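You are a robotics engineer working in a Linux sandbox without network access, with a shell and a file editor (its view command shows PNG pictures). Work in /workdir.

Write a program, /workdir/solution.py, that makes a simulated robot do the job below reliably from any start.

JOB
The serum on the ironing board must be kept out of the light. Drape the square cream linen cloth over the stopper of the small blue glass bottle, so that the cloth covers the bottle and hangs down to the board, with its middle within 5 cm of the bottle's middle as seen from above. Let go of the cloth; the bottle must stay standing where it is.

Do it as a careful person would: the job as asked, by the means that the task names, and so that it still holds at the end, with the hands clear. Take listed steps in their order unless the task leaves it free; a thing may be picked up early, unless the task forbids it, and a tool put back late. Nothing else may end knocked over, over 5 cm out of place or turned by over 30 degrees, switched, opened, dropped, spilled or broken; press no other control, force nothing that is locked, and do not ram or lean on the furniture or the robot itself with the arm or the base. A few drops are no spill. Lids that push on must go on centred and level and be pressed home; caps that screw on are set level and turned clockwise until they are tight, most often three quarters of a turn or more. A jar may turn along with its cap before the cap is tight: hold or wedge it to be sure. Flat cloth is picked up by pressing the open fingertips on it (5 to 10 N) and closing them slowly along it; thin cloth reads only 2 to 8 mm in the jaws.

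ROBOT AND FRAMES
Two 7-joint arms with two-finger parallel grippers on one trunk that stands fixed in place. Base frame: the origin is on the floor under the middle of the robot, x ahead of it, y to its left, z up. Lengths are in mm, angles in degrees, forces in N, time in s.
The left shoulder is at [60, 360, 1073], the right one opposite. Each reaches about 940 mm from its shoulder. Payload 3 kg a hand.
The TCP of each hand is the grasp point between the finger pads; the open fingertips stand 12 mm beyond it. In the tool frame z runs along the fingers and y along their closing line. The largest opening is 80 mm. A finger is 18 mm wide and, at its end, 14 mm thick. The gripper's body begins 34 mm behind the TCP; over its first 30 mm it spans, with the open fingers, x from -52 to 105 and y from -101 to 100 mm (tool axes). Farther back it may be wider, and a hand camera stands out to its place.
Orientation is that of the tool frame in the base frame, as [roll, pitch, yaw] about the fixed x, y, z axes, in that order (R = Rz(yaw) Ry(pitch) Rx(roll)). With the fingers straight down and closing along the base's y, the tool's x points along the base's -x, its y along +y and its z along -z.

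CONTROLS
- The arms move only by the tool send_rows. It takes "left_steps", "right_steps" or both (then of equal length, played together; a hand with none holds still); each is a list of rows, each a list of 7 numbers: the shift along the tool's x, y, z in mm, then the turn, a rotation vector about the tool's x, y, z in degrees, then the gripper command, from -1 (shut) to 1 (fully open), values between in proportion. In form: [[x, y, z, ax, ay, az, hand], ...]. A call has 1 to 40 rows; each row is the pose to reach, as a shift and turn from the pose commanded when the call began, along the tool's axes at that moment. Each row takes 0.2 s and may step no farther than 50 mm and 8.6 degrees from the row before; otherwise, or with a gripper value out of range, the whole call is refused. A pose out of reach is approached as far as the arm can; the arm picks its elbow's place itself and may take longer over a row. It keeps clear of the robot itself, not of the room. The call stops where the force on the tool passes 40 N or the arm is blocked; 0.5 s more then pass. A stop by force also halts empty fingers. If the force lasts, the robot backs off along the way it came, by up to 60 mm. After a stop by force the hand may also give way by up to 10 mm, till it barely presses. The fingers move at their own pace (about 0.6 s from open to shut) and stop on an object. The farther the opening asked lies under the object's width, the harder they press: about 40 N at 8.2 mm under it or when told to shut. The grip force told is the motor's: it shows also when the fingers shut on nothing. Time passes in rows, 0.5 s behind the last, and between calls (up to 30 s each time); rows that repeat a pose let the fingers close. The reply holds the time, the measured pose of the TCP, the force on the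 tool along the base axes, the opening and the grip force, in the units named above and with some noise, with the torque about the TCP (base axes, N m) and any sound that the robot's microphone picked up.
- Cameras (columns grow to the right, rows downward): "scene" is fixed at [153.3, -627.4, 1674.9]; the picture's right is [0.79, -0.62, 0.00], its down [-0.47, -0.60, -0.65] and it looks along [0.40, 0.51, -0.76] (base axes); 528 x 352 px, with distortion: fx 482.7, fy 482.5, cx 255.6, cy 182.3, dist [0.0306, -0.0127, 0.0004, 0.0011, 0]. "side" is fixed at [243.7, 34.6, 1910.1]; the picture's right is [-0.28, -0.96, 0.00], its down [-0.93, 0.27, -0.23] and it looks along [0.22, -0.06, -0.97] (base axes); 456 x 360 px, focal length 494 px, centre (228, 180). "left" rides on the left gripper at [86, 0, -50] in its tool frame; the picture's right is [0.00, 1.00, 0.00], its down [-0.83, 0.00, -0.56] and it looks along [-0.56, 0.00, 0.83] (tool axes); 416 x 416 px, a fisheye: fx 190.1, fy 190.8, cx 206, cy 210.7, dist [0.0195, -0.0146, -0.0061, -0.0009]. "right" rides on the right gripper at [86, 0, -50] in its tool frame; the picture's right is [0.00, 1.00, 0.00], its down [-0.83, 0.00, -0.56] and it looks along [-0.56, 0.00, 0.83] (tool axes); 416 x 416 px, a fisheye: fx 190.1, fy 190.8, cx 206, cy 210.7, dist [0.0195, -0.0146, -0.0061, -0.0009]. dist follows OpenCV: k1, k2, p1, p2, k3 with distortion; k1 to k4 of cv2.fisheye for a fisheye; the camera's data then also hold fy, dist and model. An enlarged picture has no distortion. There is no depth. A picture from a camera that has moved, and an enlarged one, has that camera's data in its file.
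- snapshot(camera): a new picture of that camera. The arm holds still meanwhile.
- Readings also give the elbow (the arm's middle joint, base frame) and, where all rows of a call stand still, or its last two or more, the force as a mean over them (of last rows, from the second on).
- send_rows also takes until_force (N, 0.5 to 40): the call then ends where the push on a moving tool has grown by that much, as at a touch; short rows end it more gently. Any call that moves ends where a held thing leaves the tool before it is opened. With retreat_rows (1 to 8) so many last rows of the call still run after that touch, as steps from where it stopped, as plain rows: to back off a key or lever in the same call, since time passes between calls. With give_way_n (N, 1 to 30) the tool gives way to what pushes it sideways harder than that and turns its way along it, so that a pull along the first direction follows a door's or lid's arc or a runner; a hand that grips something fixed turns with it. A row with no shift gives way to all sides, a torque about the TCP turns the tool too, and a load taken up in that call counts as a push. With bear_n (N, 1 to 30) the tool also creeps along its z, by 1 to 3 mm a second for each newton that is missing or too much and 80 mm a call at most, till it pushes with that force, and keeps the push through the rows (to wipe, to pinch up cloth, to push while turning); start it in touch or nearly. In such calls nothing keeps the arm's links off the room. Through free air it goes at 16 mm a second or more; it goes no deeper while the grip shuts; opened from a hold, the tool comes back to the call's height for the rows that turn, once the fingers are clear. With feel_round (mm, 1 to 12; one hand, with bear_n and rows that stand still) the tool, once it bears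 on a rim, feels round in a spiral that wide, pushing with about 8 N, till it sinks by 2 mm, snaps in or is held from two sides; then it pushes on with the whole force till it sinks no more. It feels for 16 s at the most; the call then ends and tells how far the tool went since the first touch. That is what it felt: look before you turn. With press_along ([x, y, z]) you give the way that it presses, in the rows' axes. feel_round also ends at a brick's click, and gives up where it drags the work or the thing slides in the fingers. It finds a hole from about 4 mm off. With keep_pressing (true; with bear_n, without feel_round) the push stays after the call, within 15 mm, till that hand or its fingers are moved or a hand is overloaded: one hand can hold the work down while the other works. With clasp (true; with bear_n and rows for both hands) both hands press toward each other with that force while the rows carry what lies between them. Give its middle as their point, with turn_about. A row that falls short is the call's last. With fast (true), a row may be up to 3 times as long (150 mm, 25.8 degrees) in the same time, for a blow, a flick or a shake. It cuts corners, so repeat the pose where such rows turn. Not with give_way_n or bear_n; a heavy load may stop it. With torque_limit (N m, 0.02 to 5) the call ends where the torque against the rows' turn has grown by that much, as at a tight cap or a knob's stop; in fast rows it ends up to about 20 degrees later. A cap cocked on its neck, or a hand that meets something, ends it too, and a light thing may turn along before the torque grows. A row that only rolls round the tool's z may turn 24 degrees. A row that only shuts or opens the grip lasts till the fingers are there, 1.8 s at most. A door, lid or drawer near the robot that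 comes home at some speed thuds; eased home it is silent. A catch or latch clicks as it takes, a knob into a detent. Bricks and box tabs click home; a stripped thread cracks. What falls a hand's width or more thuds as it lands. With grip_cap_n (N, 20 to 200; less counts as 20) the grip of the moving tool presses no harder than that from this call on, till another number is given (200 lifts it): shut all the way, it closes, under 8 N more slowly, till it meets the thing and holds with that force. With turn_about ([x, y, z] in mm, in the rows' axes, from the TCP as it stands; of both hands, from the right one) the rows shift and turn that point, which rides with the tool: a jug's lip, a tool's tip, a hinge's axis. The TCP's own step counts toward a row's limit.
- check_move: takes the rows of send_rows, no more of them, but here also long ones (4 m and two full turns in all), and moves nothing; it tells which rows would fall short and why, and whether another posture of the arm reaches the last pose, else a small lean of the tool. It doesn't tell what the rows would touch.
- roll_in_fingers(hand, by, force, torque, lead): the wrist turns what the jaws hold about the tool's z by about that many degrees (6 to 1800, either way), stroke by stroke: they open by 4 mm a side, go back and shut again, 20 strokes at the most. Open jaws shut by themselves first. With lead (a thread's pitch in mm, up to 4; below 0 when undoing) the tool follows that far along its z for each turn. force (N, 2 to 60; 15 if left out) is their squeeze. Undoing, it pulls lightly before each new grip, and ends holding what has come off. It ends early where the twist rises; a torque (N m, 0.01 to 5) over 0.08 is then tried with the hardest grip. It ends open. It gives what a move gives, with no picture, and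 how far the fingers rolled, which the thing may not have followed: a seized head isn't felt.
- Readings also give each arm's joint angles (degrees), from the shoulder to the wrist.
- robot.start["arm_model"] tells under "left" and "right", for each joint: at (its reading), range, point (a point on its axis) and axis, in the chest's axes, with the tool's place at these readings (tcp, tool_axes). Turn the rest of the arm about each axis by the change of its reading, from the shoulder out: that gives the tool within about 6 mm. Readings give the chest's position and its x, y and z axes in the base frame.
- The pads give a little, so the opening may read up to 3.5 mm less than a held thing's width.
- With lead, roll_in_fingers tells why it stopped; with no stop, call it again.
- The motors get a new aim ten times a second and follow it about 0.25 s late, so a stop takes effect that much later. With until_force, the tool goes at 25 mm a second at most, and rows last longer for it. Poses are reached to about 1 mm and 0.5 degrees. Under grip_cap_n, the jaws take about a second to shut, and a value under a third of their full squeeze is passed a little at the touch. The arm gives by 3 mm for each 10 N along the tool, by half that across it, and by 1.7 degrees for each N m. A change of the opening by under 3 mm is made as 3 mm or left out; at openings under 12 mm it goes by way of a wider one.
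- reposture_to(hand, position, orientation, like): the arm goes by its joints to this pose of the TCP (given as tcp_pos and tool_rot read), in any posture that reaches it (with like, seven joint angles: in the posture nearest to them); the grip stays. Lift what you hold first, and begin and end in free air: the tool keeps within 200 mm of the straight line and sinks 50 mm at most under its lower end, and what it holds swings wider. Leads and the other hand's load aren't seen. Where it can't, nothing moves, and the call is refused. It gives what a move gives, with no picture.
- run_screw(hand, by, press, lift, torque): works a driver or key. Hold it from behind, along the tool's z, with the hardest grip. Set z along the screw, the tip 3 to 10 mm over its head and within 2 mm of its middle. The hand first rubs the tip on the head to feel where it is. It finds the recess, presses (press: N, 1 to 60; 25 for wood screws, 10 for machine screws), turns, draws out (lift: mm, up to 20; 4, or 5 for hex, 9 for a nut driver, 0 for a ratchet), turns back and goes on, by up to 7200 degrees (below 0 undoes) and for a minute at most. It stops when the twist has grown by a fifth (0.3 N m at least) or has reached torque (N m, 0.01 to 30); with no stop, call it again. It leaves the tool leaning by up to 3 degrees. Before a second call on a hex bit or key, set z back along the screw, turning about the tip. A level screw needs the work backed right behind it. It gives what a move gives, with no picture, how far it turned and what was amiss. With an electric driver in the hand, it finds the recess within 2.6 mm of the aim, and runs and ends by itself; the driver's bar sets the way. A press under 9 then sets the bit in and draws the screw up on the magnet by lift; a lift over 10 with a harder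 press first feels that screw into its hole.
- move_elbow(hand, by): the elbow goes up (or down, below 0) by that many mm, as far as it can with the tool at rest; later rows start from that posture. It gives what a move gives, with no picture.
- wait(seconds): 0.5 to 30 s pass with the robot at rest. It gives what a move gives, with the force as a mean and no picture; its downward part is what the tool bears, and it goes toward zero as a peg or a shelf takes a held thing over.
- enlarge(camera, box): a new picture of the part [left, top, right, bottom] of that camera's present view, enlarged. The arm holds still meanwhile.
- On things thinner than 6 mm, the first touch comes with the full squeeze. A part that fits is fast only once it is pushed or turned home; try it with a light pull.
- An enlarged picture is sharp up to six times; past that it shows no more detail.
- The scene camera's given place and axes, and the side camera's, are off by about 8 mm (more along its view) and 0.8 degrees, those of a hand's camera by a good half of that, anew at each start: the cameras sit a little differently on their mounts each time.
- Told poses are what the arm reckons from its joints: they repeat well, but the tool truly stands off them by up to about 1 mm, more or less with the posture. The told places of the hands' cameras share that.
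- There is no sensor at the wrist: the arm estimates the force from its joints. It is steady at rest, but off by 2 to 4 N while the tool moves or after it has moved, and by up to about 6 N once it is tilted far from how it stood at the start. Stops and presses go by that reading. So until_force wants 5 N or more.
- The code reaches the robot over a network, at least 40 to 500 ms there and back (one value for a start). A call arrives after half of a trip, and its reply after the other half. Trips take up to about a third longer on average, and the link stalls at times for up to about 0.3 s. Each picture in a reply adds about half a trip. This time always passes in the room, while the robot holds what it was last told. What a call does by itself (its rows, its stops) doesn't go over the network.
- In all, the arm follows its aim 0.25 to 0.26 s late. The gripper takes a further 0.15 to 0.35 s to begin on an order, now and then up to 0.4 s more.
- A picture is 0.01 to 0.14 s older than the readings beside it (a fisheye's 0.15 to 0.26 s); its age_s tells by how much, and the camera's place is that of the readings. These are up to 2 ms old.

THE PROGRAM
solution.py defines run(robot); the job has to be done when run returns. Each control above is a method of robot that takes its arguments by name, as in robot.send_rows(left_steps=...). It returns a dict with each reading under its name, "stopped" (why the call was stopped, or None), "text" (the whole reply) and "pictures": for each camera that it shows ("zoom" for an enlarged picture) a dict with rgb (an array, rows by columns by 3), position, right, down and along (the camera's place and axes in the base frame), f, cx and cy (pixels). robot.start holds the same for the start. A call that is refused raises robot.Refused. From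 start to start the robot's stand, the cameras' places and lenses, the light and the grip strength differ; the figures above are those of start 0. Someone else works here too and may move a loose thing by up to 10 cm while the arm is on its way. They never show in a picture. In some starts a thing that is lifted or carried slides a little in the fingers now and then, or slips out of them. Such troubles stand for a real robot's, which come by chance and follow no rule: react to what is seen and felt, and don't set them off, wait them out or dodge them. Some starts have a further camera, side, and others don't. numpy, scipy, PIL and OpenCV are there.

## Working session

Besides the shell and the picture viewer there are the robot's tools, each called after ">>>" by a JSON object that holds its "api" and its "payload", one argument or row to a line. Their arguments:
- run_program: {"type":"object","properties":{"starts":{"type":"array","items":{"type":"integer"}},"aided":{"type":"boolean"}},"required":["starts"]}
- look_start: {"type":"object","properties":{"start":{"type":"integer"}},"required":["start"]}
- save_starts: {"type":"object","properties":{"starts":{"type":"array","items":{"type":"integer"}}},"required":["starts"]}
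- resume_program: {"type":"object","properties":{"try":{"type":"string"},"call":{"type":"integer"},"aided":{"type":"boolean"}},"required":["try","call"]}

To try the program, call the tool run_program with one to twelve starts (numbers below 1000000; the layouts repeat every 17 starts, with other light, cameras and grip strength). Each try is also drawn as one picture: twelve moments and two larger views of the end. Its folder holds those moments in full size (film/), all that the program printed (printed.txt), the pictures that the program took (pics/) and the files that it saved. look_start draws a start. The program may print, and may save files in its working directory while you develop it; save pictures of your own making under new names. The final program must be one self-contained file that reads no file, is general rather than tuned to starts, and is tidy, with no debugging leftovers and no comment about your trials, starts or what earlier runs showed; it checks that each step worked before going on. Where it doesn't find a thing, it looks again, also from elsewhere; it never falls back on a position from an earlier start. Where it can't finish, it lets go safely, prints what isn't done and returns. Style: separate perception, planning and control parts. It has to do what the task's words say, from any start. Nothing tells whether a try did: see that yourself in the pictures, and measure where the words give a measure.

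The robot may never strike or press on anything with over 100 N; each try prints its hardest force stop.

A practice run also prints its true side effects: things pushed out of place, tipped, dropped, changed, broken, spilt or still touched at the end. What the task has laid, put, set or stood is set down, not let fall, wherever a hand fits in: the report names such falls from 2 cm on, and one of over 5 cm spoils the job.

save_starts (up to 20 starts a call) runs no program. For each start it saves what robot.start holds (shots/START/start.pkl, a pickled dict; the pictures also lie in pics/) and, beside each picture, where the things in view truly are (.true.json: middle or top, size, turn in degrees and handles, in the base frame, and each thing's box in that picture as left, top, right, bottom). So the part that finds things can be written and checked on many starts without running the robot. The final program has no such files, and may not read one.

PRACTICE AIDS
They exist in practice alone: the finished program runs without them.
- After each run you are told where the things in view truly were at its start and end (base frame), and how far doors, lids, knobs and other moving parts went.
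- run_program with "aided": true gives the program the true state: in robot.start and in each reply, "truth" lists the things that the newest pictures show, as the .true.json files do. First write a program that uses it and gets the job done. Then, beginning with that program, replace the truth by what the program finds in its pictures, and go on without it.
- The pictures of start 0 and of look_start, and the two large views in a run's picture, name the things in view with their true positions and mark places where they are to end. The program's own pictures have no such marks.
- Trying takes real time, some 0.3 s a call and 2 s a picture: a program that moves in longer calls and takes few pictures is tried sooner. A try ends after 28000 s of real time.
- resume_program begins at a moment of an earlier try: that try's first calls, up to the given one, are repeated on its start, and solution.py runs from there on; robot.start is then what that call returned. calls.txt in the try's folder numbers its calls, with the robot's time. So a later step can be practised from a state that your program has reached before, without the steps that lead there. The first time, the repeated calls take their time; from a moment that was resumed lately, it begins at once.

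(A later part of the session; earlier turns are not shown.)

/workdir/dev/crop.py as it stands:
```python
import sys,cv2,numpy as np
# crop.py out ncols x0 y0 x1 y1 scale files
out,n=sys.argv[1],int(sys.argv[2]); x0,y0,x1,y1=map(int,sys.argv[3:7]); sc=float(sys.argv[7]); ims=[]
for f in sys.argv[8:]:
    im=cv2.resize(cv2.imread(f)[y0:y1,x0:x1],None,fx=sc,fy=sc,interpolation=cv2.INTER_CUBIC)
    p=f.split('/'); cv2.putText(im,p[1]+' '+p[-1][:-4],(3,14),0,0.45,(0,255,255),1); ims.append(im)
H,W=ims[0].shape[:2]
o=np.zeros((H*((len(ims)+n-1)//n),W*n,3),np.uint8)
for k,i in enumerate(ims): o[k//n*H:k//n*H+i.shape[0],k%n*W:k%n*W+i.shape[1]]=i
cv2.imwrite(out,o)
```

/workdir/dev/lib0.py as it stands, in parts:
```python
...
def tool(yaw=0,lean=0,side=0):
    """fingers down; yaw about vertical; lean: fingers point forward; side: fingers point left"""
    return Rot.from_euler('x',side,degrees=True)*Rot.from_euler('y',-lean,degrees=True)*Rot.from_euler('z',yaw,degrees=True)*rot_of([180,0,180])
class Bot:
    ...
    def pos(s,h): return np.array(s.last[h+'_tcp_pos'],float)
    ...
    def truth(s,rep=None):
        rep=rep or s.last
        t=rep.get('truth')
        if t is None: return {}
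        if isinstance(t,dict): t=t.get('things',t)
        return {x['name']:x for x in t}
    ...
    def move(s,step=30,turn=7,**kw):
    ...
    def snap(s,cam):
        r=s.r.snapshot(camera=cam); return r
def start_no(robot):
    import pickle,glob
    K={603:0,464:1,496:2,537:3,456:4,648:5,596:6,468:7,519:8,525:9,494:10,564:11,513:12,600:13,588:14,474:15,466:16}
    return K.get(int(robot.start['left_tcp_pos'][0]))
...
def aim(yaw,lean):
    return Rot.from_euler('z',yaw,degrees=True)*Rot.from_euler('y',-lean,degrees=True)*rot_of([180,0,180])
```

View /workdir/dev/m1.png

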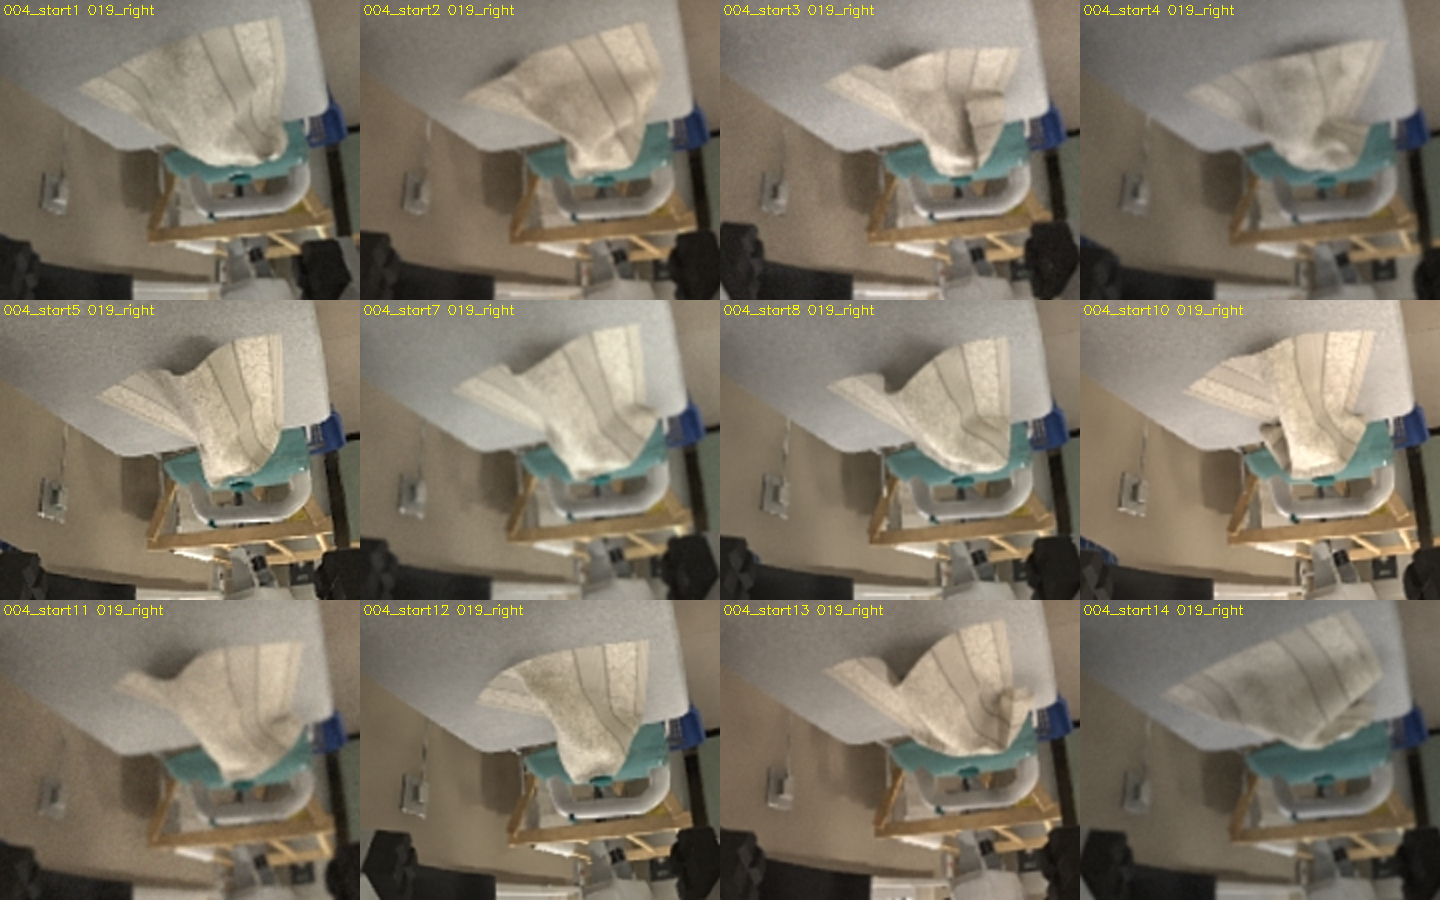

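View /workdir/dev/m2.png

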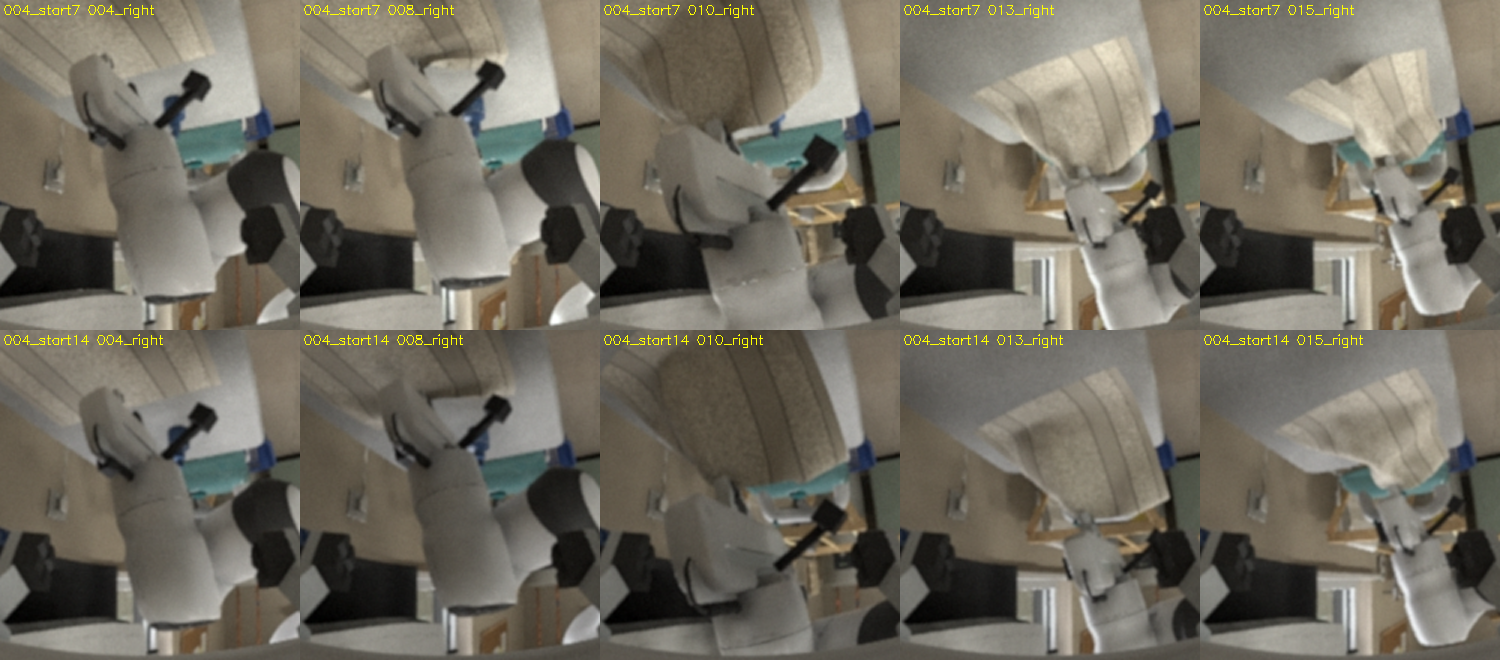

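```bash
cd /workdir; cat >> dev/lib0.py <<'E'
LOG=[]
def cl(b,rep,tag=''):
    T=b.truth(rep); c=T.get('linen guest cloth'); bo=T.get('serum bottle')
    with open('log.txt','a') as f: f.write(json.dumps([tag,c,bo,{k:v for k,v in b.last.items() if k.startswith(('left','right','stopped'))}])+'\n')
def campose(C,heading,lean):
    R=aim(heading,lean); return (np.array(C,float)-R.apply([86,0,-50]),R)
def around(bo,z,heading,dist,h,lean):
    a=np.radians(heading); return campose([bo[0]-dist*np.cos(a),bo[1]-dist*np.sin(a),z+h],heading,lean)
E
cat dev/lib0.py > solution.py; cat >> solution.py <<'E'
def run(robot):
    b=Bot(robot); T=b.truth(); t0=time.time(); s=start_no(robot)
    W,ins,h,y1,y2,h2={1:(50,35,150,0,65,65),2:(60,40,150,-10,55,65),3:(45,25,150,10,70,60),4:(60,25,150,0,70,60),5:(60,15,160,0,75,60),7:(50,35,180,-25,60,65),
      8:(50,35,130,10,60,65),10:(45,45,150,-10,50,65),11:(50,20,170,-5,75,60),12:(70,30,150,-5,65,60),13:(40,30,150,5,65,60),14:(50,10,170,5,80,60)}[s]
    open('log.txt','a').write(json.dumps(['VAR',W,ins,h,y1,y2,h2])+'\n')
    c=np.array(T['linen guest cloth']['centre']); bo=np.array(T['serum bottle']['centre']); z=c[2]
    u=bo-c; u[2]=0; u/=np.linalg.norm(u); yaw=np.degrees(np.arctan2(-u[0],u[1]))
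    R=tool(0,15); R2=aim(yaw,15); g=W/40-1
    p=c+u*(140-ins)/u[1]
    at=lambda d,h: np.array([*(bo+u*d)[:2],z+12+h])
    b.move(right=([c[0]-130,c[1]-90,1130],aim(65,30)),left=([c[0]-70,p[1]+100,1100],R,g))
    b.move(left=([p[0]-5,p[1],z+30],R))
    b.move(left=([p[0],p[1],z],R),step=4,until_force=6)
    n=int(W/7)
    b.last=robot.send_rows(left_steps=[[0,0,0,0,0,0,g]]*3+[[0,0,0,0,0,0,g-(g+1)*k/n] for k in range(1,n+1)]+[[0,0,0,0,0,0,-1]]*3,bear_n=7); b.grip['left']=-1
    cl(b,b.snap('right'),'pinch')
    b.move(left=(at(-140,h),R),step=15)
    b.move(left=(at(y1,h),R2),step=12)
    cl(b,b.snap('right'),'over')
    m=at(y1+(y2-y1)*0.7,h+(h2-h)*0.35)
    b.move(left=(m,R2),step=10); b.move(left=(at(y2,h2),R2),step=10)
    cl(b,b.snap('right'),'lay')
    b.move(left=(b.pos('left'),R2,-0.3))
    b.move(left=(at(y2,130),R2),step=20)
    b.move(left=([bo[0]-10,bo[1]+10,1130],R,1),step=20)
    cl(b,b.snap('left'),'end')
    b.move(left=around(bo,z,-60,280,260,10),right=around(bo,z,90,290,90,35)); b.snap('right'); b.snap('left')
    b.move(right=around(bo,z,45,290,90,35))
    b.move(right=around(bo,z,10,290,90,35)); cl(b,b.snap('right'),'fin')
E
cat > dev/res.py <<'E'
import sys,json,glob,numpy as np,re
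for d in sorted(glob.glob(f'runs/{sys.argv[1]}_start*'),key=lambda d:int(d.split('start')[1])):
    f=glob.glob(d+'/**/log.txt',recursive=True)
    if not f: print(d,'nolog'); continue
    o=d.split('_')[1]+' '; B=None
    for l in open(f[0]):
        r=json.loads(l)
        if r[0]=='VAR': o+=str(r[1:]); continue
        if r[2] and B is None: B=np.array(r[2]['centre']); B[2]=879
        if r[0]=='pinch': o+=' w%.1f'%r[3]['left_grip_width']
        if r[0] in('over','lay','end') and r[1]:
            k=np.array(r[1]['own_corners'])-B; t=(k[0]+k[3])/2
            o+=' |%s tr(%d,%d)'%(r[0],t[0],t[1])
            if r[0]=='end': o+=' mid%s top%d open%.2f lead%s'%((np.array(r[1]['centre'])-B).astype(int).tolist(),r[1]['top_z']-879,r[1]['lies_open'],k[1:3].astype(int).tolist())
    print(o)
E
```

```text
(no output)
```

>>> {"api": "run_program", "payload": {
  "starts": [1,2,3,4,5,7,8,10,11,12,13,14],
  "aided": true
}}

```text
start 1: the program ran to its end; ended at 40 s after 21 calls; force stops 0; side effects: none; picture: runs/005_start1/film.png
truly, at the start (base frame, mm): linen guest cloth middle [530.0, -137.0, 880.0], its own corners [[670.0, -277.0, 880.0], [670.0, 3.0, 880.0], [390.0, 3.0, 880.0], [390.0, -277.0, 880.0]], 100% lying open; ironing board top top [530.0, -137.0, 879.0], turned -90.0 degrees; serum cap middle [490.0, 100.0, 938.0], turned 90.0 degrees; serum bottle middle [490.0, 100.0, 901.0], turned 90.0 degrees; iron heat dial middle [515.0, 309.0, 939.0], turned to 0.0 degrees (shut 0.0, open 270.0); iron middle [530.0, 309.0, 936.0], turned -180.0 degrees; deodorant cap middle [560.0, -430.0, 969.0], turned 90.0 degrees; deodorant stick middle [560.0, -430.0, 919.0], turned 90.0 degrees; ironing board middle [530.0, -249.0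, 439.0], turned -90.0 degrees; blouse on a hanger middle [560.0, -116.0, 1545.0], turned 91.0 degrees; t-shirt on a hanger middle [623.0, -107.0, 1496.0], turned 89.0 degrees
truly, at the end (base frame, mm): linen guest cloth middle [497.0, 97.0, 901.0], its own corners [[637.0, -7.0, 880.0], [475.0, 166.0, 880.0], [483.0, 230.0, 893.0], [378.0, -11.0, 880.0]], 61% lying open; ironing board top top [530.0, -137.0, 879.0], turned -90.0 degrees; serum cap middle [490.0, 100.0, 938.0], turned 90.0 degrees; serum bottle middle [490.0, 100.0, 901.0], turned 90.0 degrees; iron heat dial middle [515.0, 309.0, 939.0], turned to 0.0 degrees (shut 0.0, open 270.0); iron middle [530.0, 309.0, 936.0], turned -180.0 degrees; ironing board middle [530.0, -249.0, 439.0], turned -90.0 degrees
truly, parts that move: iron heat dial turns from 0 (shut) to 270 (open) degrees: 0 at the start, 0 to 0 on the way, 0 at the end

start 2: the program ran to its end; ended at 33 s after 21 calls; force stops 0; side effects: none; picture: runs/005_start2/film.png
truly, at the start (base frame, mm): linen guest cloth middle [580.0, -138.0, 880.0], its own corners [[720.0, -277.0, 880.0], [720.0, 2.0, 880.0], [440.0, 3.0, 880.0], [440.0, -277.0, 880.0]], 100% lying open; ironing board top top [580.0, -137.0, 879.0], turned -90.0 degrees; serum cap middle [540.0, 100.0, 938.0], turned 90.0 degrees; serum bottle middle [540.0, 100.0, 901.0], turned 90.0 degrees; iron heat dial middle [565.0, 309.0, 939.0], turned to 0.0 degrees (shut 0.0, open 270.0); deodorant cap middle [610.0, -430.0, 969.0], turned 90.0 degrees; iron middle [580.0, 309.0, 936.0], turned -180.0 degrees; deodorant stick middle [610.0, -430.0, 919.0], turned 90.0 degrees; ironing board middle [580.0, -250.0, 439.0], turned -90.0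 degrees
truly, at the end (base frame, mm): linen guest cloth middle [561.0, 108.0, 905.0], its own corners [[729.0, 49.0, 880.0], [536.0, 227.0, 880.0], [499.0, 209.0, 880.0], [464.0, -40.0, 880.0]], 65% lying open; ironing board top top [580.0, -137.0, 879.0], turned -90.0 degrees; serum cap middle [540.0, 100.0, 938.0], turned 90.0 degrees; serum bottle middle [540.0, 100.0, 901.0], turned 90.0 degrees; iron heat dial middle [565.0, 309.0, 939.0], turned to 0.0 degrees (shut 0.0, open 270.0); iron middle [580.0, 309.0, 936.0], turned -180.0 degrees; ironing board middle [580.0, -250.0, 439.0], turned -90.0 degrees
truly, parts that move: iron heat dial turns from 0 (shut) to 270 (open) degrees: 0 at the start, 0 to 0 on the way, 0 at the end

start 3: the program ran to its end; ended at 33 s after 21 calls; force stops 0; side effects: none; picture: runs/005_start3/film.png
truly, at the start (base frame, mm): linen guest cloth middle [530.0, -88.0, 880.0], its own corners [[670.0, -227.0, 880.0], [670.0, 52.0, 880.0], [390.0, 53.0, 880.0], [390.0, -227.0, 880.0]], 100% lying open; ironing board top top [530.0, -87.0, 879.0], turned -90.0 degrees; iron heat dial middle [515.0, 359.0, 939.0], turned to 0.0 degrees (shut 0.0, open 270.0); serum cap middle [490.0, 150.0, 938.0], turned 90.0 degrees; iron middle [530.0, 359.0, 936.0], turned -180.0 degrees; serum bottle middle [490.0, 150.0, 901.0], turned 90.0 degrees; deodorant cap middle [560.0, -380.0, 969.0], turned 90.0 degrees; ironing board middle [530.0, -200.0, 439.0], turned -90.0 degrees; deodorant stick middle [560.0, -380.0, 919.0], turned 90.0 degrees
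truly, at the end (base frame, mm): linen guest cloth middle [527.0, -67.0, 881.0], its own corners [[662.0, -210.0, 880.0], [657.0, 69.0, 880.0], [409.0, 80.0, 880.0], [382.0, -198.0, 880.0]], 97% lying open; ironing board top top [530.0, -87.0, 879.0], turned -90.0 degrees; serum cap middle [490.0, 150.0, 938.0], turned 90.0 degrees; serum bottle middle [490.0, 150.0, 901.0], turned 90.0 degrees; iron heat dial middle [515.0, 359.0, 939.0], turned to 0.0 degrees (shut 0.0, open 270.0); iron middle [530.0, 359.0, 936.0], turned -180.0 degrees; ironing board middle [530.0, -200.0, 439.0], turned -90.0 degrees
truly, parts that move: iron heat dial turns from 0 (shut) to 270 (open) degrees: 0 at the start, 0 to 0 on the way, 0 at the end

start 4: the program ran to its end; ended at 37 s after 21 calls; force stops 0; side effects: none; picture: runs/005_start4/film.png
truly, at the start (base frame, mm): linen guest cloth middle [530.0, -138.0, 880.0], its own corners [[670.0, -277.0, 880.0], [670.0, 2.0, 880.0], [390.0, 3.0, 880.0], [390.0, -277.0, 880.0]], 100% lying open; ironing board top top [530.0, -137.0, 879.0], turned -90.0 degrees; serum cap middle [490.0, 100.0, 938.0], turned 90.0 degrees; serum bottle middle [490.0, 100.0, 901.0], turned 90.0 degrees; iron heat dial middle [515.0, 309.0, 939.0], turned to 0.0 degrees (shut 0.0, open 270.0); iron middle [530.0, 309.0, 936.0], turned -180.0 degrees; deodorant cap middle [560.0, -430.0, 969.0], turned 90.0 degrees; deodorant stick middle [560.0, -430.0, 919.0], turned 90.0 degrees; ironing board middle [530.0, -250.0, 439.0], turned -90.0 degrees
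truly, at the end (base frame, mm): linen guest cloth middle [526.0, -113.0, 881.0], its own corners [[658.0, -257.0, 880.0], [655.0, 22.0, 880.0], [415.0, 36.0, 880.0], [379.0, -240.0, 880.0]], 96% lying open; ironing board top top [530.0, -137.0, 879.0], turned -90.0 degrees; serum cap middle [490.0, 100.0, 938.0], turned 90.0 degrees; serum bottle middle [490.0, 100.0, 901.0], turned 90.0 degrees; iron heat dial middle [515.0, 309.0, 939.0], turned to 0.0 degrees (shut 0.0, open 270.0); iron middle [530.0, 309.0, 936.0], turned -180.0 degrees; ironing board middle [530.0, -250.0, 439.0], turned -90.0 degrees
truly, parts that move: iron heat dial turns from 0 (shut) to 270 (open) degrees: 0 at the start, 0 to 0 on the way, 0 at the end

start 5: the program ran to its end; ended at 40 s after 21 calls; force stops 0; side effects: none; picture: runs/005_start5/film.png
truly, at the start (base frame, mm): linen guest cloth middle [580.0, -138.0, 880.0], its own corners [[720.0, -277.0, 880.0], [720.0, 2.0, 880.0], [440.0, 3.0, 880.0], [440.0, -277.0, 880.0]], 100% lying open; ironing board top top [580.0, -137.0, 879.0], turned -90.0 degrees; iron heat dial middle [565.0, 309.0, 939.0], turned to 0.0 degrees (shut 0.0, open 270.0); serum cap middle [540.0, 100.0, 938.0], turned 90.0 degrees; iron middle [580.0, 309.0, 936.0], turned -180.0 degrees; deodorant cap middle [610.0, -430.0, 969.0], turned 90.0 degrees; serum bottle middle [540.0, 100.0, 901.0], turned 90.0 degrees; deodorant stick middle [610.0, -430.0, 919.0], turned 90.0 degrees; ironing board middle [580.0, -250.0, 439.0], turned -90.0 degrees; iron plug middle [988.0, 309.0, 920.0], turned -90.0 degrees
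truly, at the end (base frame, mm): linen guest cloth middle [576.0, -113.0, 881.0], its own corners [[712.0, -255.0, 880.0], [702.0, 25.0, 880.0], [455.0, 35.0, 880.0], [432.0, -244.0, 880.0]], 96% lying open; ironing board top top [580.0, -137.0, 879.0], turned -90.0 degrees; serum cap middle [540.0, 100.0, 938.0], turned 90.0 degrees; serum bottle middle [540.0, 100.0, 901.0], turned 90.0 degrees; iron heat dial middle [565.0, 309.0, 939.0], turned to 0.0 degrees (shut 0.0, open 270.0); iron middle [580.0, 309.0, 936.0], turned -180.0 degrees; ironing board middle [580.0, -250.0, 439.0], turned -90.0 degrees
truly, parts that move: iron heat dial turns from 0 (shut) to 270 (open) degrees: 0 at the start, 0 to 0 on the way, 0 at the end

start 7: the program ran to its end; ended at 37 s after 21 calls; force stops 0; side effects: none; picture: runs/005_start7/film.png
truly, at the start (base frame, mm): linen guest cloth middle [530.0, -138.0, 880.0], its own corners [[670.0, -277.0, 880.0], [670.0, 2.0, 880.0], [390.0, 3.0, 880.0], [390.0, -277.0, 880.0]], 100% lying open; ironing board top top [530.0, -137.0, 879.0], turned -90.0 degrees; serum cap middle [490.0, 100.0, 938.0], turned 90.0 degrees; serum bottle middle [490.0, 100.0, 901.0], turned 90.0 degrees; iron heat dial middle [515.0, 309.0, 939.0], turned to 0.0 degrees (shut 0.0, open 270.0); iron middle [530.0, 309.0, 936.0], turned -180.0 degrees; deodorant cap middle [560.0, -430.0, 969.0], turned 90.0 degrees; deodorant stick middle [560.0, -430.0, 919.0], turned 90.0 degrees; ironing board middle [530.0, -250.0, 439.0], turned -90.0 degrees
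truly, at the end (base frame, mm): linen guest cloth middle [527.0, -116.0, 880.0], its own corners [[663.0, -258.0, 880.0], [653.0, 21.0, 880.0], [412.0, 31.0, 880.0], [383.0, -246.0, 880.0]], 96% lying open; ironing board top top [530.0, -137.0, 879.0], turned -90.0 degrees; serum cap middle [490.0, 100.0, 938.0], turned 90.0 degrees; serum bottle middle [490.0, 100.0, 901.0], turned 90.0 degrees; iron heat dial middle [515.0, 309.0, 939.0], turned to 0.0 degrees (shut 0.0, open 270.0); iron middle [530.0, 309.0, 936.0], turned -180.0 degrees; ironing board middle [530.0, -250.0, 439.0], turned -90.0 degrees
truly, parts that move: iron heat dial turns from 0 (shut) to 270 (open) degrees: 0 at the start, 0 to 0 on the way, 0 at the end

start 8: the program ran to its end; ended at 34 s after 21 calls; force stops 0; side effects: none; picture: runs/005_start8/film.png
truly, at the start (base frame, mm): linen guest cloth middle [580.0, -137.0, 880.0], its own corners [[720.0, -277.0, 880.0], [720.0, 3.0, 880.0], [440.0, 3.0, 880.0], [440.0, -277.0, 880.0]], 100% lying open; ironing board top top [580.0, -137.0, 879.0], turned -90.0 degrees; deodorant cap middle [610.0, -430.0, 969.0], turned 90.0 degrees; iron heat dial middle [565.0, 309.0, 939.0], turned to 0.0 degrees (shut 0.0, open 270.0); serum cap middle [540.0, 100.0, 938.0], turned 90.0 degrees; deodorant stick middle [610.0, -430.0, 919.0], turned 90.0 degrees; serum bottle middle [540.0, 100.0, 901.0], turned 90.0 degrees; iron middle [580.0, 309.0, 936.0], turned -180.0 degrees; ironing board middle [580.0, -249.0, 439.0], turned -90.0 degrees
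truly, at the end (base frame, mm): linen guest cloth middle [548.0, 93.0, 902.0], its own corners [[704.0, 11.0, 880.0], [528.0, 132.0, 880.0], [456.0, 201.0, 886.0], [442.0, -29.0, 880.0]], 64% lying open; ironing board top top [580.0, -137.0, 879.0], turned -90.0 degrees; serum cap middle [540.0, 100.0, 938.0], turned 90.0 degrees; serum bottle middle [540.0, 100.0, 901.0], turned 90.0 degrees; iron heat dial middle [565.0, 309.0, 939.0], turned to 0.0 degrees (shut 0.0, open 270.0); iron middle [580.0, 309.0, 936.0], turned -180.0 degrees; ironing board middle [580.0, -249.0, 439.0], turned -90.0 degrees
truly, parts that move: iron heat dial turns from 0 (shut) to 270 (open) degrees: 0 at the start, 0 to 0 on the way, 0 at the end

start 10: the program ran to its end; ended at 34 s after 21 calls; force stops 0; side effects: none; picture: runs/005_start10/film.png
truly, at the start (base frame, mm): linen guest cloth middle [530.0, -137.0, 880.0], its own corners [[670.0, -277.0, 880.0], [670.0, 3.0, 880.0], [390.0, 3.0, 880.0], [390.0, -277.0, 880.0]], 100% lying open; ironing board top top [530.0, -137.0, 879.0], turned -90.0 degrees; iron heat dial middle [515.0, 309.0, 939.0], turned to 0.0 degrees (shut 0.0, open 270.0); serum cap middle [490.0, 100.0, 938.0], turned 90.0 degrees; iron middle [530.0, 309.0, 936.0], turned -180.0 degrees; serum bottle middle [490.0, 100.0, 901.0], turned 90.0 degrees; deodorant cap middle [560.0, -430.0, 969.0], turned 90.0 degrees; deodorant stick middle [560.0, -430.0, 919.0], turned 90.0 degrees; ironing board middle [530.0, -249.0, 439.0], turned -90.0 degrees; blouse on a hanger middle [560.0, -116.0, 1545.0], turned 91.0 degrees; t-shirt on a hanger middle [623.0, -107.0, 1496.0], turned 89.0 degrees
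truly, at the end (base frame, mm): linen guest cloth middle [502.0, 94.0, 904.0], its own corners [[639.0, 7.0, 880.0], [483.0, 218.0, 880.0], [491.0, 197.0, 886.0], [411.0, -30.0, 880.0]], 56% lying open; ironing board top top [530.0, -137.0, 879.0], turned -90.0 degrees; serum cap middle [490.0, 100.0, 938.0], turned 90.0 degrees; serum bottle middle [490.0, 100.0, 901.0], turned 90.0 degrees; iron heat dial middle [515.0, 309.0, 939.0], turned to 0.0 degrees (shut 0.0, open 270.0); iron middle [530.0, 309.0, 936.0], turned -180.0 degrees; ironing board middle [530.0, -249.0, 439.0], turned -90.0 degrees
truly, parts that move: iron heat dial turns from 0 (shut) to 270 (open) degrees: 0 at the start, 0 to 0 on the way, 0 at the end

start 11: the program ran to its end; ended at 34 s after 21 calls; force stops 0; side effects: none; picture: runs/005_start11/film.png
truly, at the start (base frame, mm): linen guest cloth middle [580.0, -138.0, 880.0], its own corners [[720.0, -277.0, 880.0], [720.0, 2.0, 880.0], [440.0, 3.0, 880.0], [440.0, -277.0, 880.0]], 100% lying open; ironing board top top [580.0, -137.0, 879.0], turned -90.0 degrees; iron heat dial middle [565.0, 309.0, 939.0], turned to 0.0 degrees (shut 0.0, open 270.0); iron middle [580.0, 309.0, 936.0], turned -180.0 degrees; serum cap middle [540.0, 100.0, 938.0], turned 90.0 degrees; serum bottle middle [540.0, 100.0, 901.0], turned 90.0 degrees; deodorant cap middle [610.0, -430.0, 969.0], turned 90.0 degrees; deodorant stick middle [610.0, -430.0, 919.0], turned 90.0 degrees; ironing board middle [580.0, -250.0, 439.0], turned -90.0 degrees
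truly, at the end (base frame, mm): linen guest cloth middle [577.0, -117.0, 881.0], its own corners [[714.0, -258.0, 880.0], [704.0, 21.0, 880.0], [453.0, 27.0, 889.0], [435.0, -251.0, 880.0]], 96% lying open; ironing board top top [580.0, -137.0, 879.0], turned -90.0 degrees; serum cap middle [540.0, 100.0, 938.0], turned 90.0 degrees; serum bottle middle [540.0, 100.0, 901.0], turned 90.0 degrees; iron heat dial middle [565.0, 309.0, 939.0], turned to 0.0 degrees (shut 0.0, open 270.0); iron middle [580.0, 309.0, 936.0], turned -180.0 degrees; ironing board middle [580.0, -250.0, 439.0], turned -90.0 degrees
truly, parts that move: iron heat dial turns from 0 (shut) to 270 (open) degrees: 0 at the start, 0 to 0 on the way, 0 at the end

start 12: the program ran to its end; ended at 36 s after 21 calls; force stops 0; side effects: none; picture: runs/005_start12/film.png
truly, at the start (base frame, mm): linen guest cloth middle [530.0, -88.0, 880.0], its own corners [[670.0, -227.0, 880.0], [670.0, 52.0, 880.0], [390.0, 53.0, 880.0], [390.0, -227.0, 880.0]], 100% lying open; ironing board top top [530.0, -87.0, 879.0], turned -90.0 degrees; iron heat dial middle [515.0, 359.0, 939.0], turned to 0.0 degrees (shut 0.0, open 270.0); serum cap middle [490.0, 150.0, 938.0], turned 90.0 degrees; iron middle [530.0, 359.0, 936.0], turned -180.0 degrees; serum bottle middle [490.0, 150.0, 901.0], turned 90.0 degrees; deodorant cap middle [560.0, -380.0, 969.0], turned 90.0 degrees; ironing board middle [530.0, -200.0, 439.0], turned -90.0 degrees; deodorant stick middle [560.0, -380.0, 919.0], turned 90.0 degrees
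truly, at the end (base frame, mm): linen guest cloth middle [502.0, 157.0, 906.0], its own corners [[661.0, 74.0, 880.0], [487.0, 266.0, 880.0], [404.0, 160.0, 887.0], [391.0, 48.0, 894.0]], 59% lying open; ironing board top top [530.0, -87.0, 879.0], turned -90.0 degrees; serum cap middle [490.0, 150.0, 938.0], turned 90.0 degrees; serum bottle middle [490.0, 150.0, 901.0], turned 90.0 degrees; iron heat dial middle [515.0, 359.0, 939.0], turned to 0.0 degrees (shut 0.0, open 270.0); iron middle [530.0, 359.0, 936.0], turned -180.0 degrees; ironing board middle [530.0, -200.0, 439.0], turned -90.0 degrees
truly, parts that move: iron heat dial turns from 0 (shut) to 270 (open) degrees: 0 at the start, 0 to 0 on the way, 0 at the end

start 13: the program ran to its end; ended at 36 s after 21 calls; force stops 0; side effects: none; picture: runs/005_start13/film.png
truly, at the start (base frame, mm): linen guest cloth middle [530.0, -137.0, 880.0], its own corners [[670.0, -277.0, 880.0], [670.0, 3.0, 880.0], [390.0, 3.0, 880.0], [390.0, -277.0, 880.0]], 100% lying open; ironing board top top [530.0, -137.0, 879.0], turned -90.0 degrees; iron heat dial middle [515.0, 309.0, 939.0], turned to 0.0 degrees (shut 0.0, open 270.0); iron middle [530.0, 309.0, 936.0], turned -180.0 degrees; serum cap middle [490.0, 100.0, 938.0], turned 90.0 degrees; deodorant cap middle [560.0, -430.0, 969.0], turned 90.0 degrees; serum bottle middle [490.0, 100.0, 901.0], turned 90.0 degrees; deodorant stick middle [560.0, -430.0, 919.0], turned 90.0 degrees; ironing board middle [530.0, -249.0, 439.0], turned -90.0 degrees; iron plug middle [937.0, 309.0, 920.0], turned -90.0 degrees
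truly, at the end (base frame, mm): linen guest cloth middle [528.0, -119.0, 880.0], its own corners [[662.0, -262.0, 880.0], [659.0, 18.0, 880.0], [408.0, 28.0, 880.0], [383.0, -250.0, 880.0]], 98% lying open; ironing board top top [530.0, -137.0, 879.0], turned -90.0 degrees; serum cap middle [490.0, 100.0, 938.0], turned 90.0 degrees; serum bottle middle [490.0, 100.0, 901.0], turned 90.0 degrees; iron heat dial middle [515.0, 309.0, 939.0], turned to 0.0 degrees (shut 0.0, open 270.0); iron middle [530.0, 309.0, 936.0], turned -180.0 degrees; ironing board middle [530.0, -249.0, 439.0], turned -90.0 degrees
truly, parts that move: iron heat dial turns from 0 (shut) to 270 (open) degrees: 0 at the start, 0 to 0 on the way, 0 at the end

start 14: the program ran to its end; ended at 41 s after 21 calls; force stops 0; side effects: none; picture: runs/005_start14/film.png
truly, at the start (base frame, mm): linen guest cloth middle [580.0, -138.0, 880.0], its own corners [[720.0, -277.0, 880.0], [720.0, 2.0, 880.0], [440.0, 3.0, 880.0], [440.0, -277.0, 880.0]], 100% lying open; ironing board top top [580.0, -137.0, 879.0], turned -90.0 degrees; iron heat dial middle [565.0, 309.0, 939.0], turned to 0.0 degrees (shut 0.0, open 270.0); iron middle [580.0, 309.0, 936.0], turned -180.0 degrees; serum cap middle [540.0, 100.0, 938.0], turned 90.0 degrees; serum bottle middle [540.0, 100.0, 901.0], turned 90.0 degrees; deodorant cap middle [610.0, -430.0, 969.0], turned 90.0 degrees; deodorant stick middle [610.0, -430.0, 919.0], turned 90.0 degrees; ironing board middle [580.0, -250.0, 439.0], turned -90.0 degrees; iron plug middle [988.0, 309.0, 920.0], turned -90.0 degrees
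truly, at the end (base frame, mm): linen guest cloth middle [554.0, 93.0, 901.0], its own corners [[710.0, -3.0, 880.0], [550.0, 180.0, 880.0], [486.0, 175.0, 880.0], [435.0, -18.0, 880.0]], 68% lying open; ironing board top top [580.0, -137.0, 879.0], turned -90.0 degrees; serum cap middle [540.0, 100.0, 938.0], turned 90.0 degrees; serum bottle middle [540.0, 100.0, 901.0], turned 90.0 degrees; iron heat dial middle [565.0, 309.0, 939.0], turned to 0.0 degrees (shut 0.0, open 270.0); iron middle [580.0, 309.0, 936.0], turned -180.0 degrees; ironing board middle [580.0, -250.0, 439.0], turned -90.0 degrees
truly, parts that move: iron heat dial turns from 0 (shut) to 270 (open) degrees: 0 at the start, 0 to 0 on the way, 0 at the end
```

```bash
cd /workdir; ls runs/005_start1 runs/005_start1/pics | tr '\n' ' '; python3 dev/res.py 005; python3 dev/crop.py dev/m1.png 6 90 110 330 330 1.2 $(for s in 1 2 8 10 12 14; do ls runs/005_start$s/pics/*_left.png | tail -2 | head -1; done) $(for s in 1 2 8 10 12 14; do ls runs/005_start$s/pics/*_left.png | tail -1; done) $(for s in 1 2 8 10 12 14; do ls runs/005_start$s/pics/*_right.png | tail -2 | head -1; done) $(for s in 1 2 8 10 12 14; do ls runs/005_start$s/pics/*_right.png | tail -1; done)
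```

```text
runs/005_start1: calls.txt film film.png log.txt pics printed.txt solution.py  runs/005_start1/pics: 000_left.json 000_left.png 000_right.json 000_right.png 000_scene.json 000_scene.png 000_side.json 000_side.png 007_right.json 007_right.png 011_right.json 011_right.png 014_right.json 014_right.png 020_left.json 020_left.png 022_right.json 022_right.png 023_left.json 023_left.png 027_right.json 027_right.png start1 [50, 35, 150, 0, 65, 65] w1.6 |over tr(17,-115) |lay tr(17,-108) |end tr(17,-109) mid[7, -3, 22] top79 open0.61 lead[[-15, 66, 1], [-7, 130, 14]]
start2 [60, 40, 150, -10, 55, 65] w1.8 |over tr(59,-101) |lay tr(56,-96) |end tr(56,-95) mid[21, 8, 26] top79 open0.65 lead[[-4, 127, 1], [-41, 109, 1]]
start3 [45, 25, 150, 10, 70, 60] w0.0 |over tr(32,-354) |lay tr(32,-354) |end tr(32,-354) mid[37, -217, 2] top19 open0.97 lead[[167, -81, 1], [-81, -70, 1]]
start4 [60, 25, 150, 0, 70, 60] w0.0 |over tr(28,-348) |lay tr(28,-348) |end tr(28,-348) mid[36, -213, 2] top21 open0.96 lead[[165, -78, 1], [-75, -64, 1]]
start5 [60, 15, 160, 0, 75, 60] w0.0 |over tr(32,-349) |lay tr(32,-349) |end tr(32,-349) mid[36, -213, 2] top21 open0.96 lead[[162, -75, 1], [-85, -65, 1]]
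start7 [50, 35, 180, -25, 60, 65] w0.0 |over tr(33,-352) |lay tr(33,-352) |end tr(33,-352) mid[37, -216, 1] top22 open0.96 lead[[163, -79, 1], [-78, -69, 1]]
start8 [50, 35, 130, 10, 60, 65] w1.5 |over tr(32,-122) |lay tr(33,-109) |end tr(33,-109) mid[8, -7, 23] top78 open0.64 lead[[-12, 32, 1], [-84, 101, 7]]
start10 [45, 45, 150, -10, 50, 65] w1.8 |over tr(35,-114) |lay tr(35,-111) |end tr(35,-111) mid[12, -6, 25] top79 open0.56 lead[[-7, 118, 1], [1, 97, 7]]
start11 [50, 20, 170, -5, 75, 60] w0.0 |over tr(34,-354) |lay tr(34,-354) |end tr(34,-354) mid[37, -217, 2] top19 open0.96 lead[[164, -79, 1], [-87, -73, 10]]
start12 [70, 30, 150, -5, 65, 60] w1.9 |over tr(32,-99) |lay tr(38,-90) |end tr(36,-89) mid[12, 7, 27] top77 open0.59 lead[[-3, 116, 1], [-86, 10, 8]]
start13 [40, 30, 150, 5, 65, 60] w0.0 |over tr(32,-356) |lay tr(32,-356) |end tr(32,-356) mid[38, -219, 1] top16 open0.98 lead[[169, -82, 1], [-82, -72, 1]]
start14 [50, 10, 170, 5, 80, 60] w1.6 |over tr(32,-126) |lay tr(32,-113) |end tr(32,-110) mid[14, -7, 22] top76 open0.68 lead[[10, 80, 1], [-54, 75, 1]]
```

View /workdir/dev/m1.png

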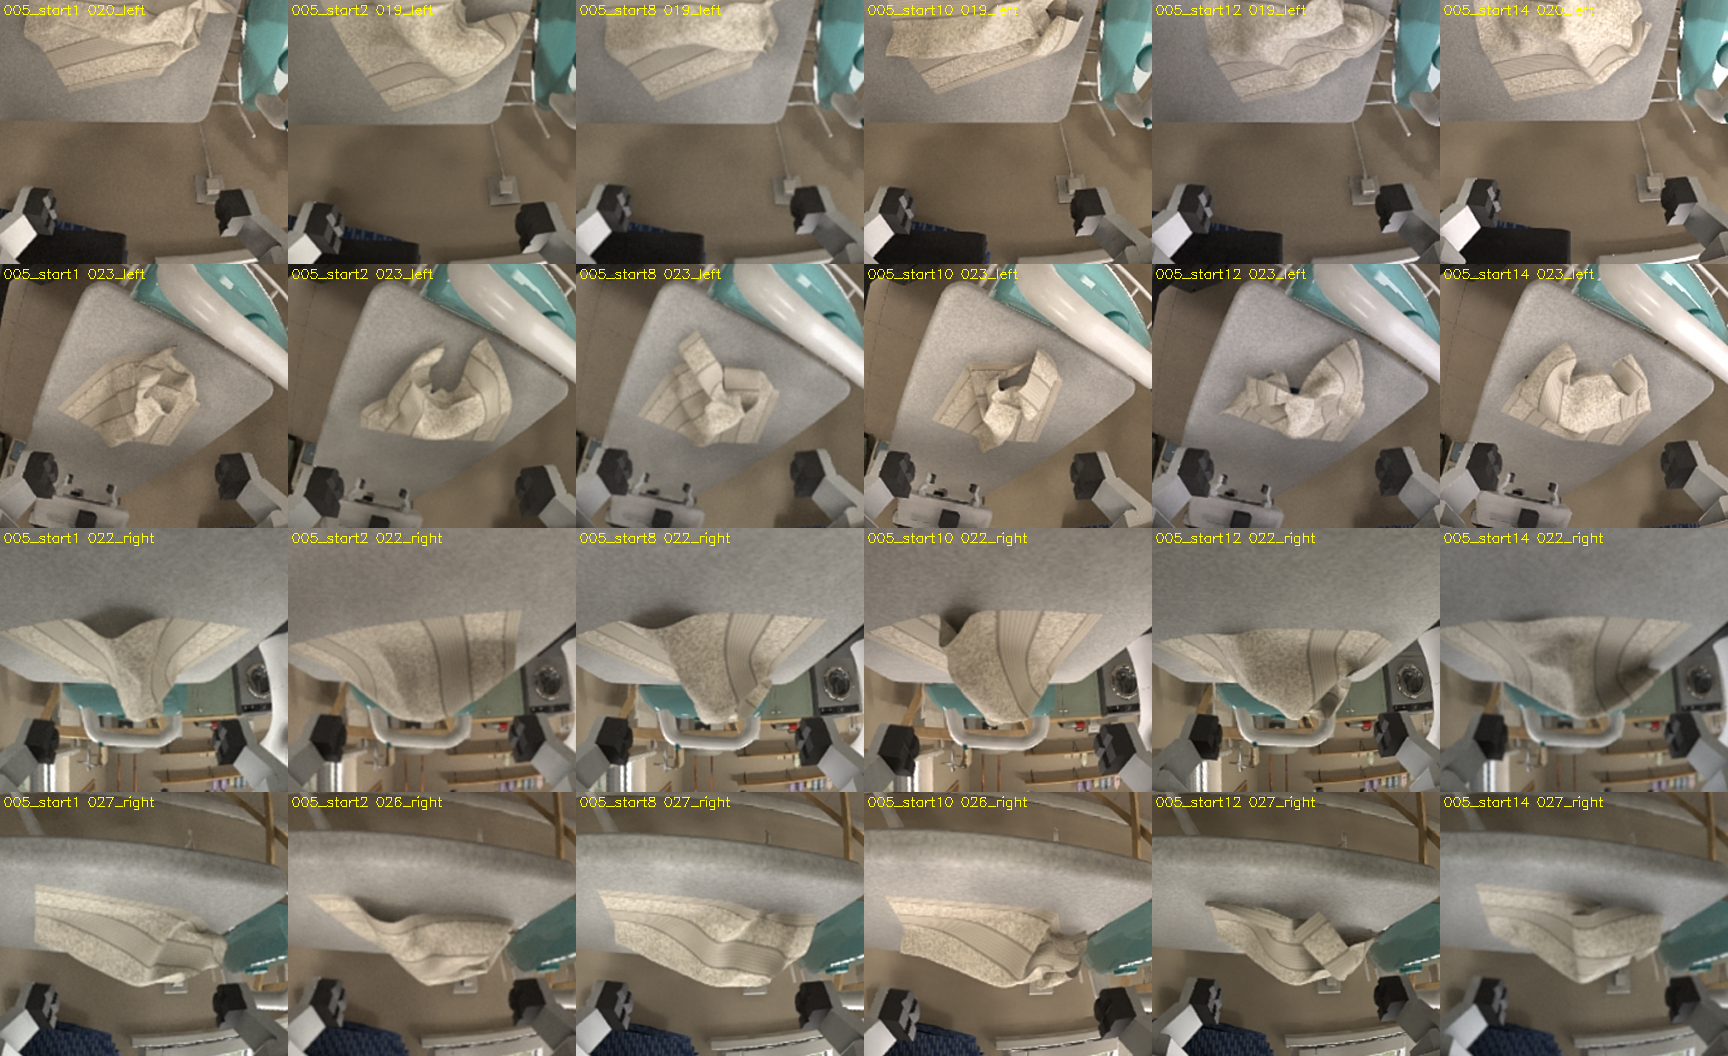

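>>> {"api": "save_starts", "payload": {
  "starts": [101,102,103,104,105,106,107,108,109,110,111,112,113,114,115,116,117,118,119,120]
}}

```text
shots/101: start.pkl, pics/000_scene.true.json, pics/000_right.true.json, pics/000_left.true.json, pics/000_side.true.json
shots/102: start.pkl, pics/000_scene.true.json, pics/000_right.true.json, pics/000_left.true.json, pics/000_side.true.json
shots/103: start.pkl, pics/000_scene.true.json, pics/000_right.true.json, pics/000_left.true.json, pics/000_side.true.json
shots/104: start.pkl, pics/000_scene.true.json, pics/000_right.true.json, pics/000_left.true.json, pics/000_side.true.json
shots/105: start.pkl, pics/000_scene.true.json, pics/000_right.true.json, pics/000_left.true.json, pics/000_side.true.json
shots/106: start.pkl, pics/000_scene.true.json, pics/000_right.true.json, pics/000_left.true.json, pics/000_side.true.json
shots/107: start.pkl, pics/000_scene.true.json, pics/000_right.true.json, pics/000_left.true.json, pics/000_side.true.json
shots/108: start.pkl, pics/000_scene.true.json, pics/000_right.true.json, pics/000_left.true.json, pics/000_side.true.json
shots/109: start.pkl, pics/000_scene.true.json, pics/000_right.true.json, pics/000_left.true.json, pics/000_side.true.json
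shots/110: start.pkl, pics/000_scene.true.json, pics/000_right.true.json, pics/000_left.true.json, pics/000_side.true.json
shots/111: start.pkl, pics/000_scene.true.json, pics/000_right.true.json, pics/000_left.true.json, pics/000_side.true.json
shots/112: start.pkl, pics/000_scene.true.json, pics/000_right.true.json, pics/000_left.true.json, pics/000_side.true.json
shots/113: start.pkl, pics/000_scene.true.json, pics/000_right.true.json, pics/000_left.true.json, pics/000_side.true.json
shots/114: start.pkl, pics/000_scene.true.json, pics/000_right.true.json, pics/000_left.true.json, pics/000_side.true.json
shots/115: start.pkl, pics/000_scene.true.json, pics/000_right.true.json, pics/000_left.true.json, pics/000_side.true.json
shots/116: start.pkl, pics/000_scene.true.json, pics/000_right.true.json, pics/000_left.true.json, pics/000_side.true.json
shots/117: start.pkl, pics/000_scene.true.json, pics/000_right.true.json, pics/000_left.true.json, pics/000_side.true.json
shots/118: start.pkl, pics/000_scene.true.json, pics/000_right.true.json, pics/000_left.true.json, pics/000_side.true.json
shots/119: start.pkl, pics/000_scene.true.json, pics/000_right.true.json, pics/000_left.true.json, pics/000_side.true.json
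shots/120: start.pkl, pics/000_scene.true.json, pics/000_right.true.json, pics/000_left.true.json, pics/000_side.true.json
```

```bash
cd /workdir; cat > dev/o1.py <<'E'
import pickle,sys,glob,json,numpy as np,cv2
def proj(p,X):
    d=X-p['position']; x,y,z=d@p['right'],d@p['down'],d@p['along']
    r=np.hypot(x,y)+1e-9; th=np.arctan2(r,z); k=p['dist']; td=th*(1+k[0]*th**2+k[1]*th**4+k[2]*th**6+k[3]*th**8)
    return p['cx']+p['f']*td*x/r,p['cy']+p['fy']*td*y/r
xs=np.arange(850,250,-2.5); ys=np.arange(450,-550,-2.5)
G=np.stack([*np.meshgrid(xs,ys,indexing='ij'),np.full((len(xs),len(ys)),880.)],-1)
rows=[]
for s in sorted(int(d.split('/')[1]) for d in glob.glob('shots/*')):
    d=pickle.load(open(f'shots/{s}/start.pkl','rb'))
    th={t['name']:t for f in glob.glob(f'shots/{s}/pics/*.true.json') for t in json.load(open(f))['things']}
    c=th['linen guest cloth']['centre']; b=th['serum bottle']['centre']; o='%3d %s %s %s'%(s,c[:2],b[:2],'S' if 'side' in d['pictures'] else '-'); row=[]
    for cam in('left','right'):
        p=d['pictures'][cam]; u,v=proj(p,G); im=cv2.remap(p['rgb'],u.astype('f4'),v.astype('f4'),cv2.INTER_LINEAR).astype('f4')
        bl=cv2.GaussianBlur(im,(0,0),1.2)+2; w=np.log(bl[...,0]/bl[...,2]); w2=np.log((bl[...,0]+bl[...,1])/2/bl[...,2])
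        ok=im.sum(-1)>60
        cm=(abs(G[...,0]-c[0])<130)&(abs(G[...,1]-c[1])<130)&ok; bm=(abs(G[...,0]-c[0])<175)&(G[...,1]>c[1]-250)&(G[...,1]<b[1]+100)&~((abs(G[...,0]-c[0])<152)&(abs(G[...,1]-c[1])<152))&(np.hypot(G[...,0]-b[0],G[...,1]-b[1])>70)&ok&(G[...,0]<c[0]+100)
        o+=' | b %s c %s'%(np.round(np.percentile(w2[bm],[5,50,95]),2),np.round(np.percentile(w2[cm],[5,50,95]),2))
        row+=[im[...,::-1].astype('u1'),cv2.applyColorMap(np.clip((w2-np.median(w2[bm])+0.1)*600,0,255).astype('u1'),cv2.COLORMAP_TURBO)]
    if s%3==0: print(o)
    if s in(0,2,9,104,111): rows.append(np.hstack(row))
cv2.imwrite('dev/m1.png',np.vstack(rows))
E
python3 dev/o1.py
```

```text
  0 [530.0, -88.0] [490.0, 150.0] S | b [0.06 0.07 0.09] c [0.15 0.17 0.2 ] | b [0.06 0.09 0.12] c [0.16 0.18 0.21]
  3 [530.0, -88.0] [490.0, 150.0] S | b [0.04 0.05 0.09] c [0.12 0.14 0.17] | b [0.05 0.07 0.1 ] c [0.13 0.15 0.18]
  6 [530.0, -88.0] [490.0, 150.0] S | b [0.07 0.07 0.09] c [0.15 0.16 0.18] | b [0.07 0.09 0.11] c [0.16 0.18 0.21]
  9 [530.0, -88.0] [490.0, 150.0] S | b [0.1  0.11 0.14] c [0.18 0.19 0.23] | b [0.07 0.08 0.11] c [0.15 0.16 0.2 ]
 12 [530.0, -88.0] [490.0, 150.0] S | b [0.03 0.04 0.1 ] c [0.12 0.14 0.17] | b [0.07 0.08 0.14] c [0.16 0.18 0.21]
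 15 [530.0, -138.0] [490.0, 100.0] S | b [0.04 0.05 0.08] c [0.12 0.13 0.14] | b [0.1  0.12 0.14] c [0.19 0.19 0.21]
102 [530.0, -88.0] [490.0, 150.0] S | b [0.09 0.11 0.15] c [0.18 0.2  0.24] | b [0.09 0.11 0.14] c [0.18 0.2  0.23]
105 [530.0, -88.0] [490.0, 150.0] S | b [0.03 0.05 0.1 ] c [0.12 0.14 0.17] | b [0.03 0.05 0.1 ] c [0.12 0.14 0.17]
108 [530.0, -88.0] [490.0, 150.0] S | b [0.08 0.09 0.14] c [0.17 0.18 0.21] | b [0.08 0.09 0.13] c [0.17 0.18 0.21]
111 [530.0, -87.0] [490.0, 150.0] S | b [0.12 0.13 0.17] c [0.21 0.22 0.26] | b [0.09 0.11 0.14] c [0.18 0.19 0.23]
114 [530.0, -88.0] [490.0, 150.0] S | b [0.06 0.07 0.11] c [0.14 0.16 0.19] | b [0.08 0.09 0.12] c [0.16 0.17 0.21]
117 [530.0, -137.0] [490.0, 100.0] S | b [0.04 0.05 0.1 ] c [0.13 0.14 0.17] | b [0.08 0.09 0.14] c [0.17 0.19 0.21]
120 [530.0, -138.0] [490.0, 100.0] S | b [0.06 0.07 0.1 ] c [0.13 0.15 0.17] | b [0.04 0.05 0.08] c [0.12 0.13 0.15]
```

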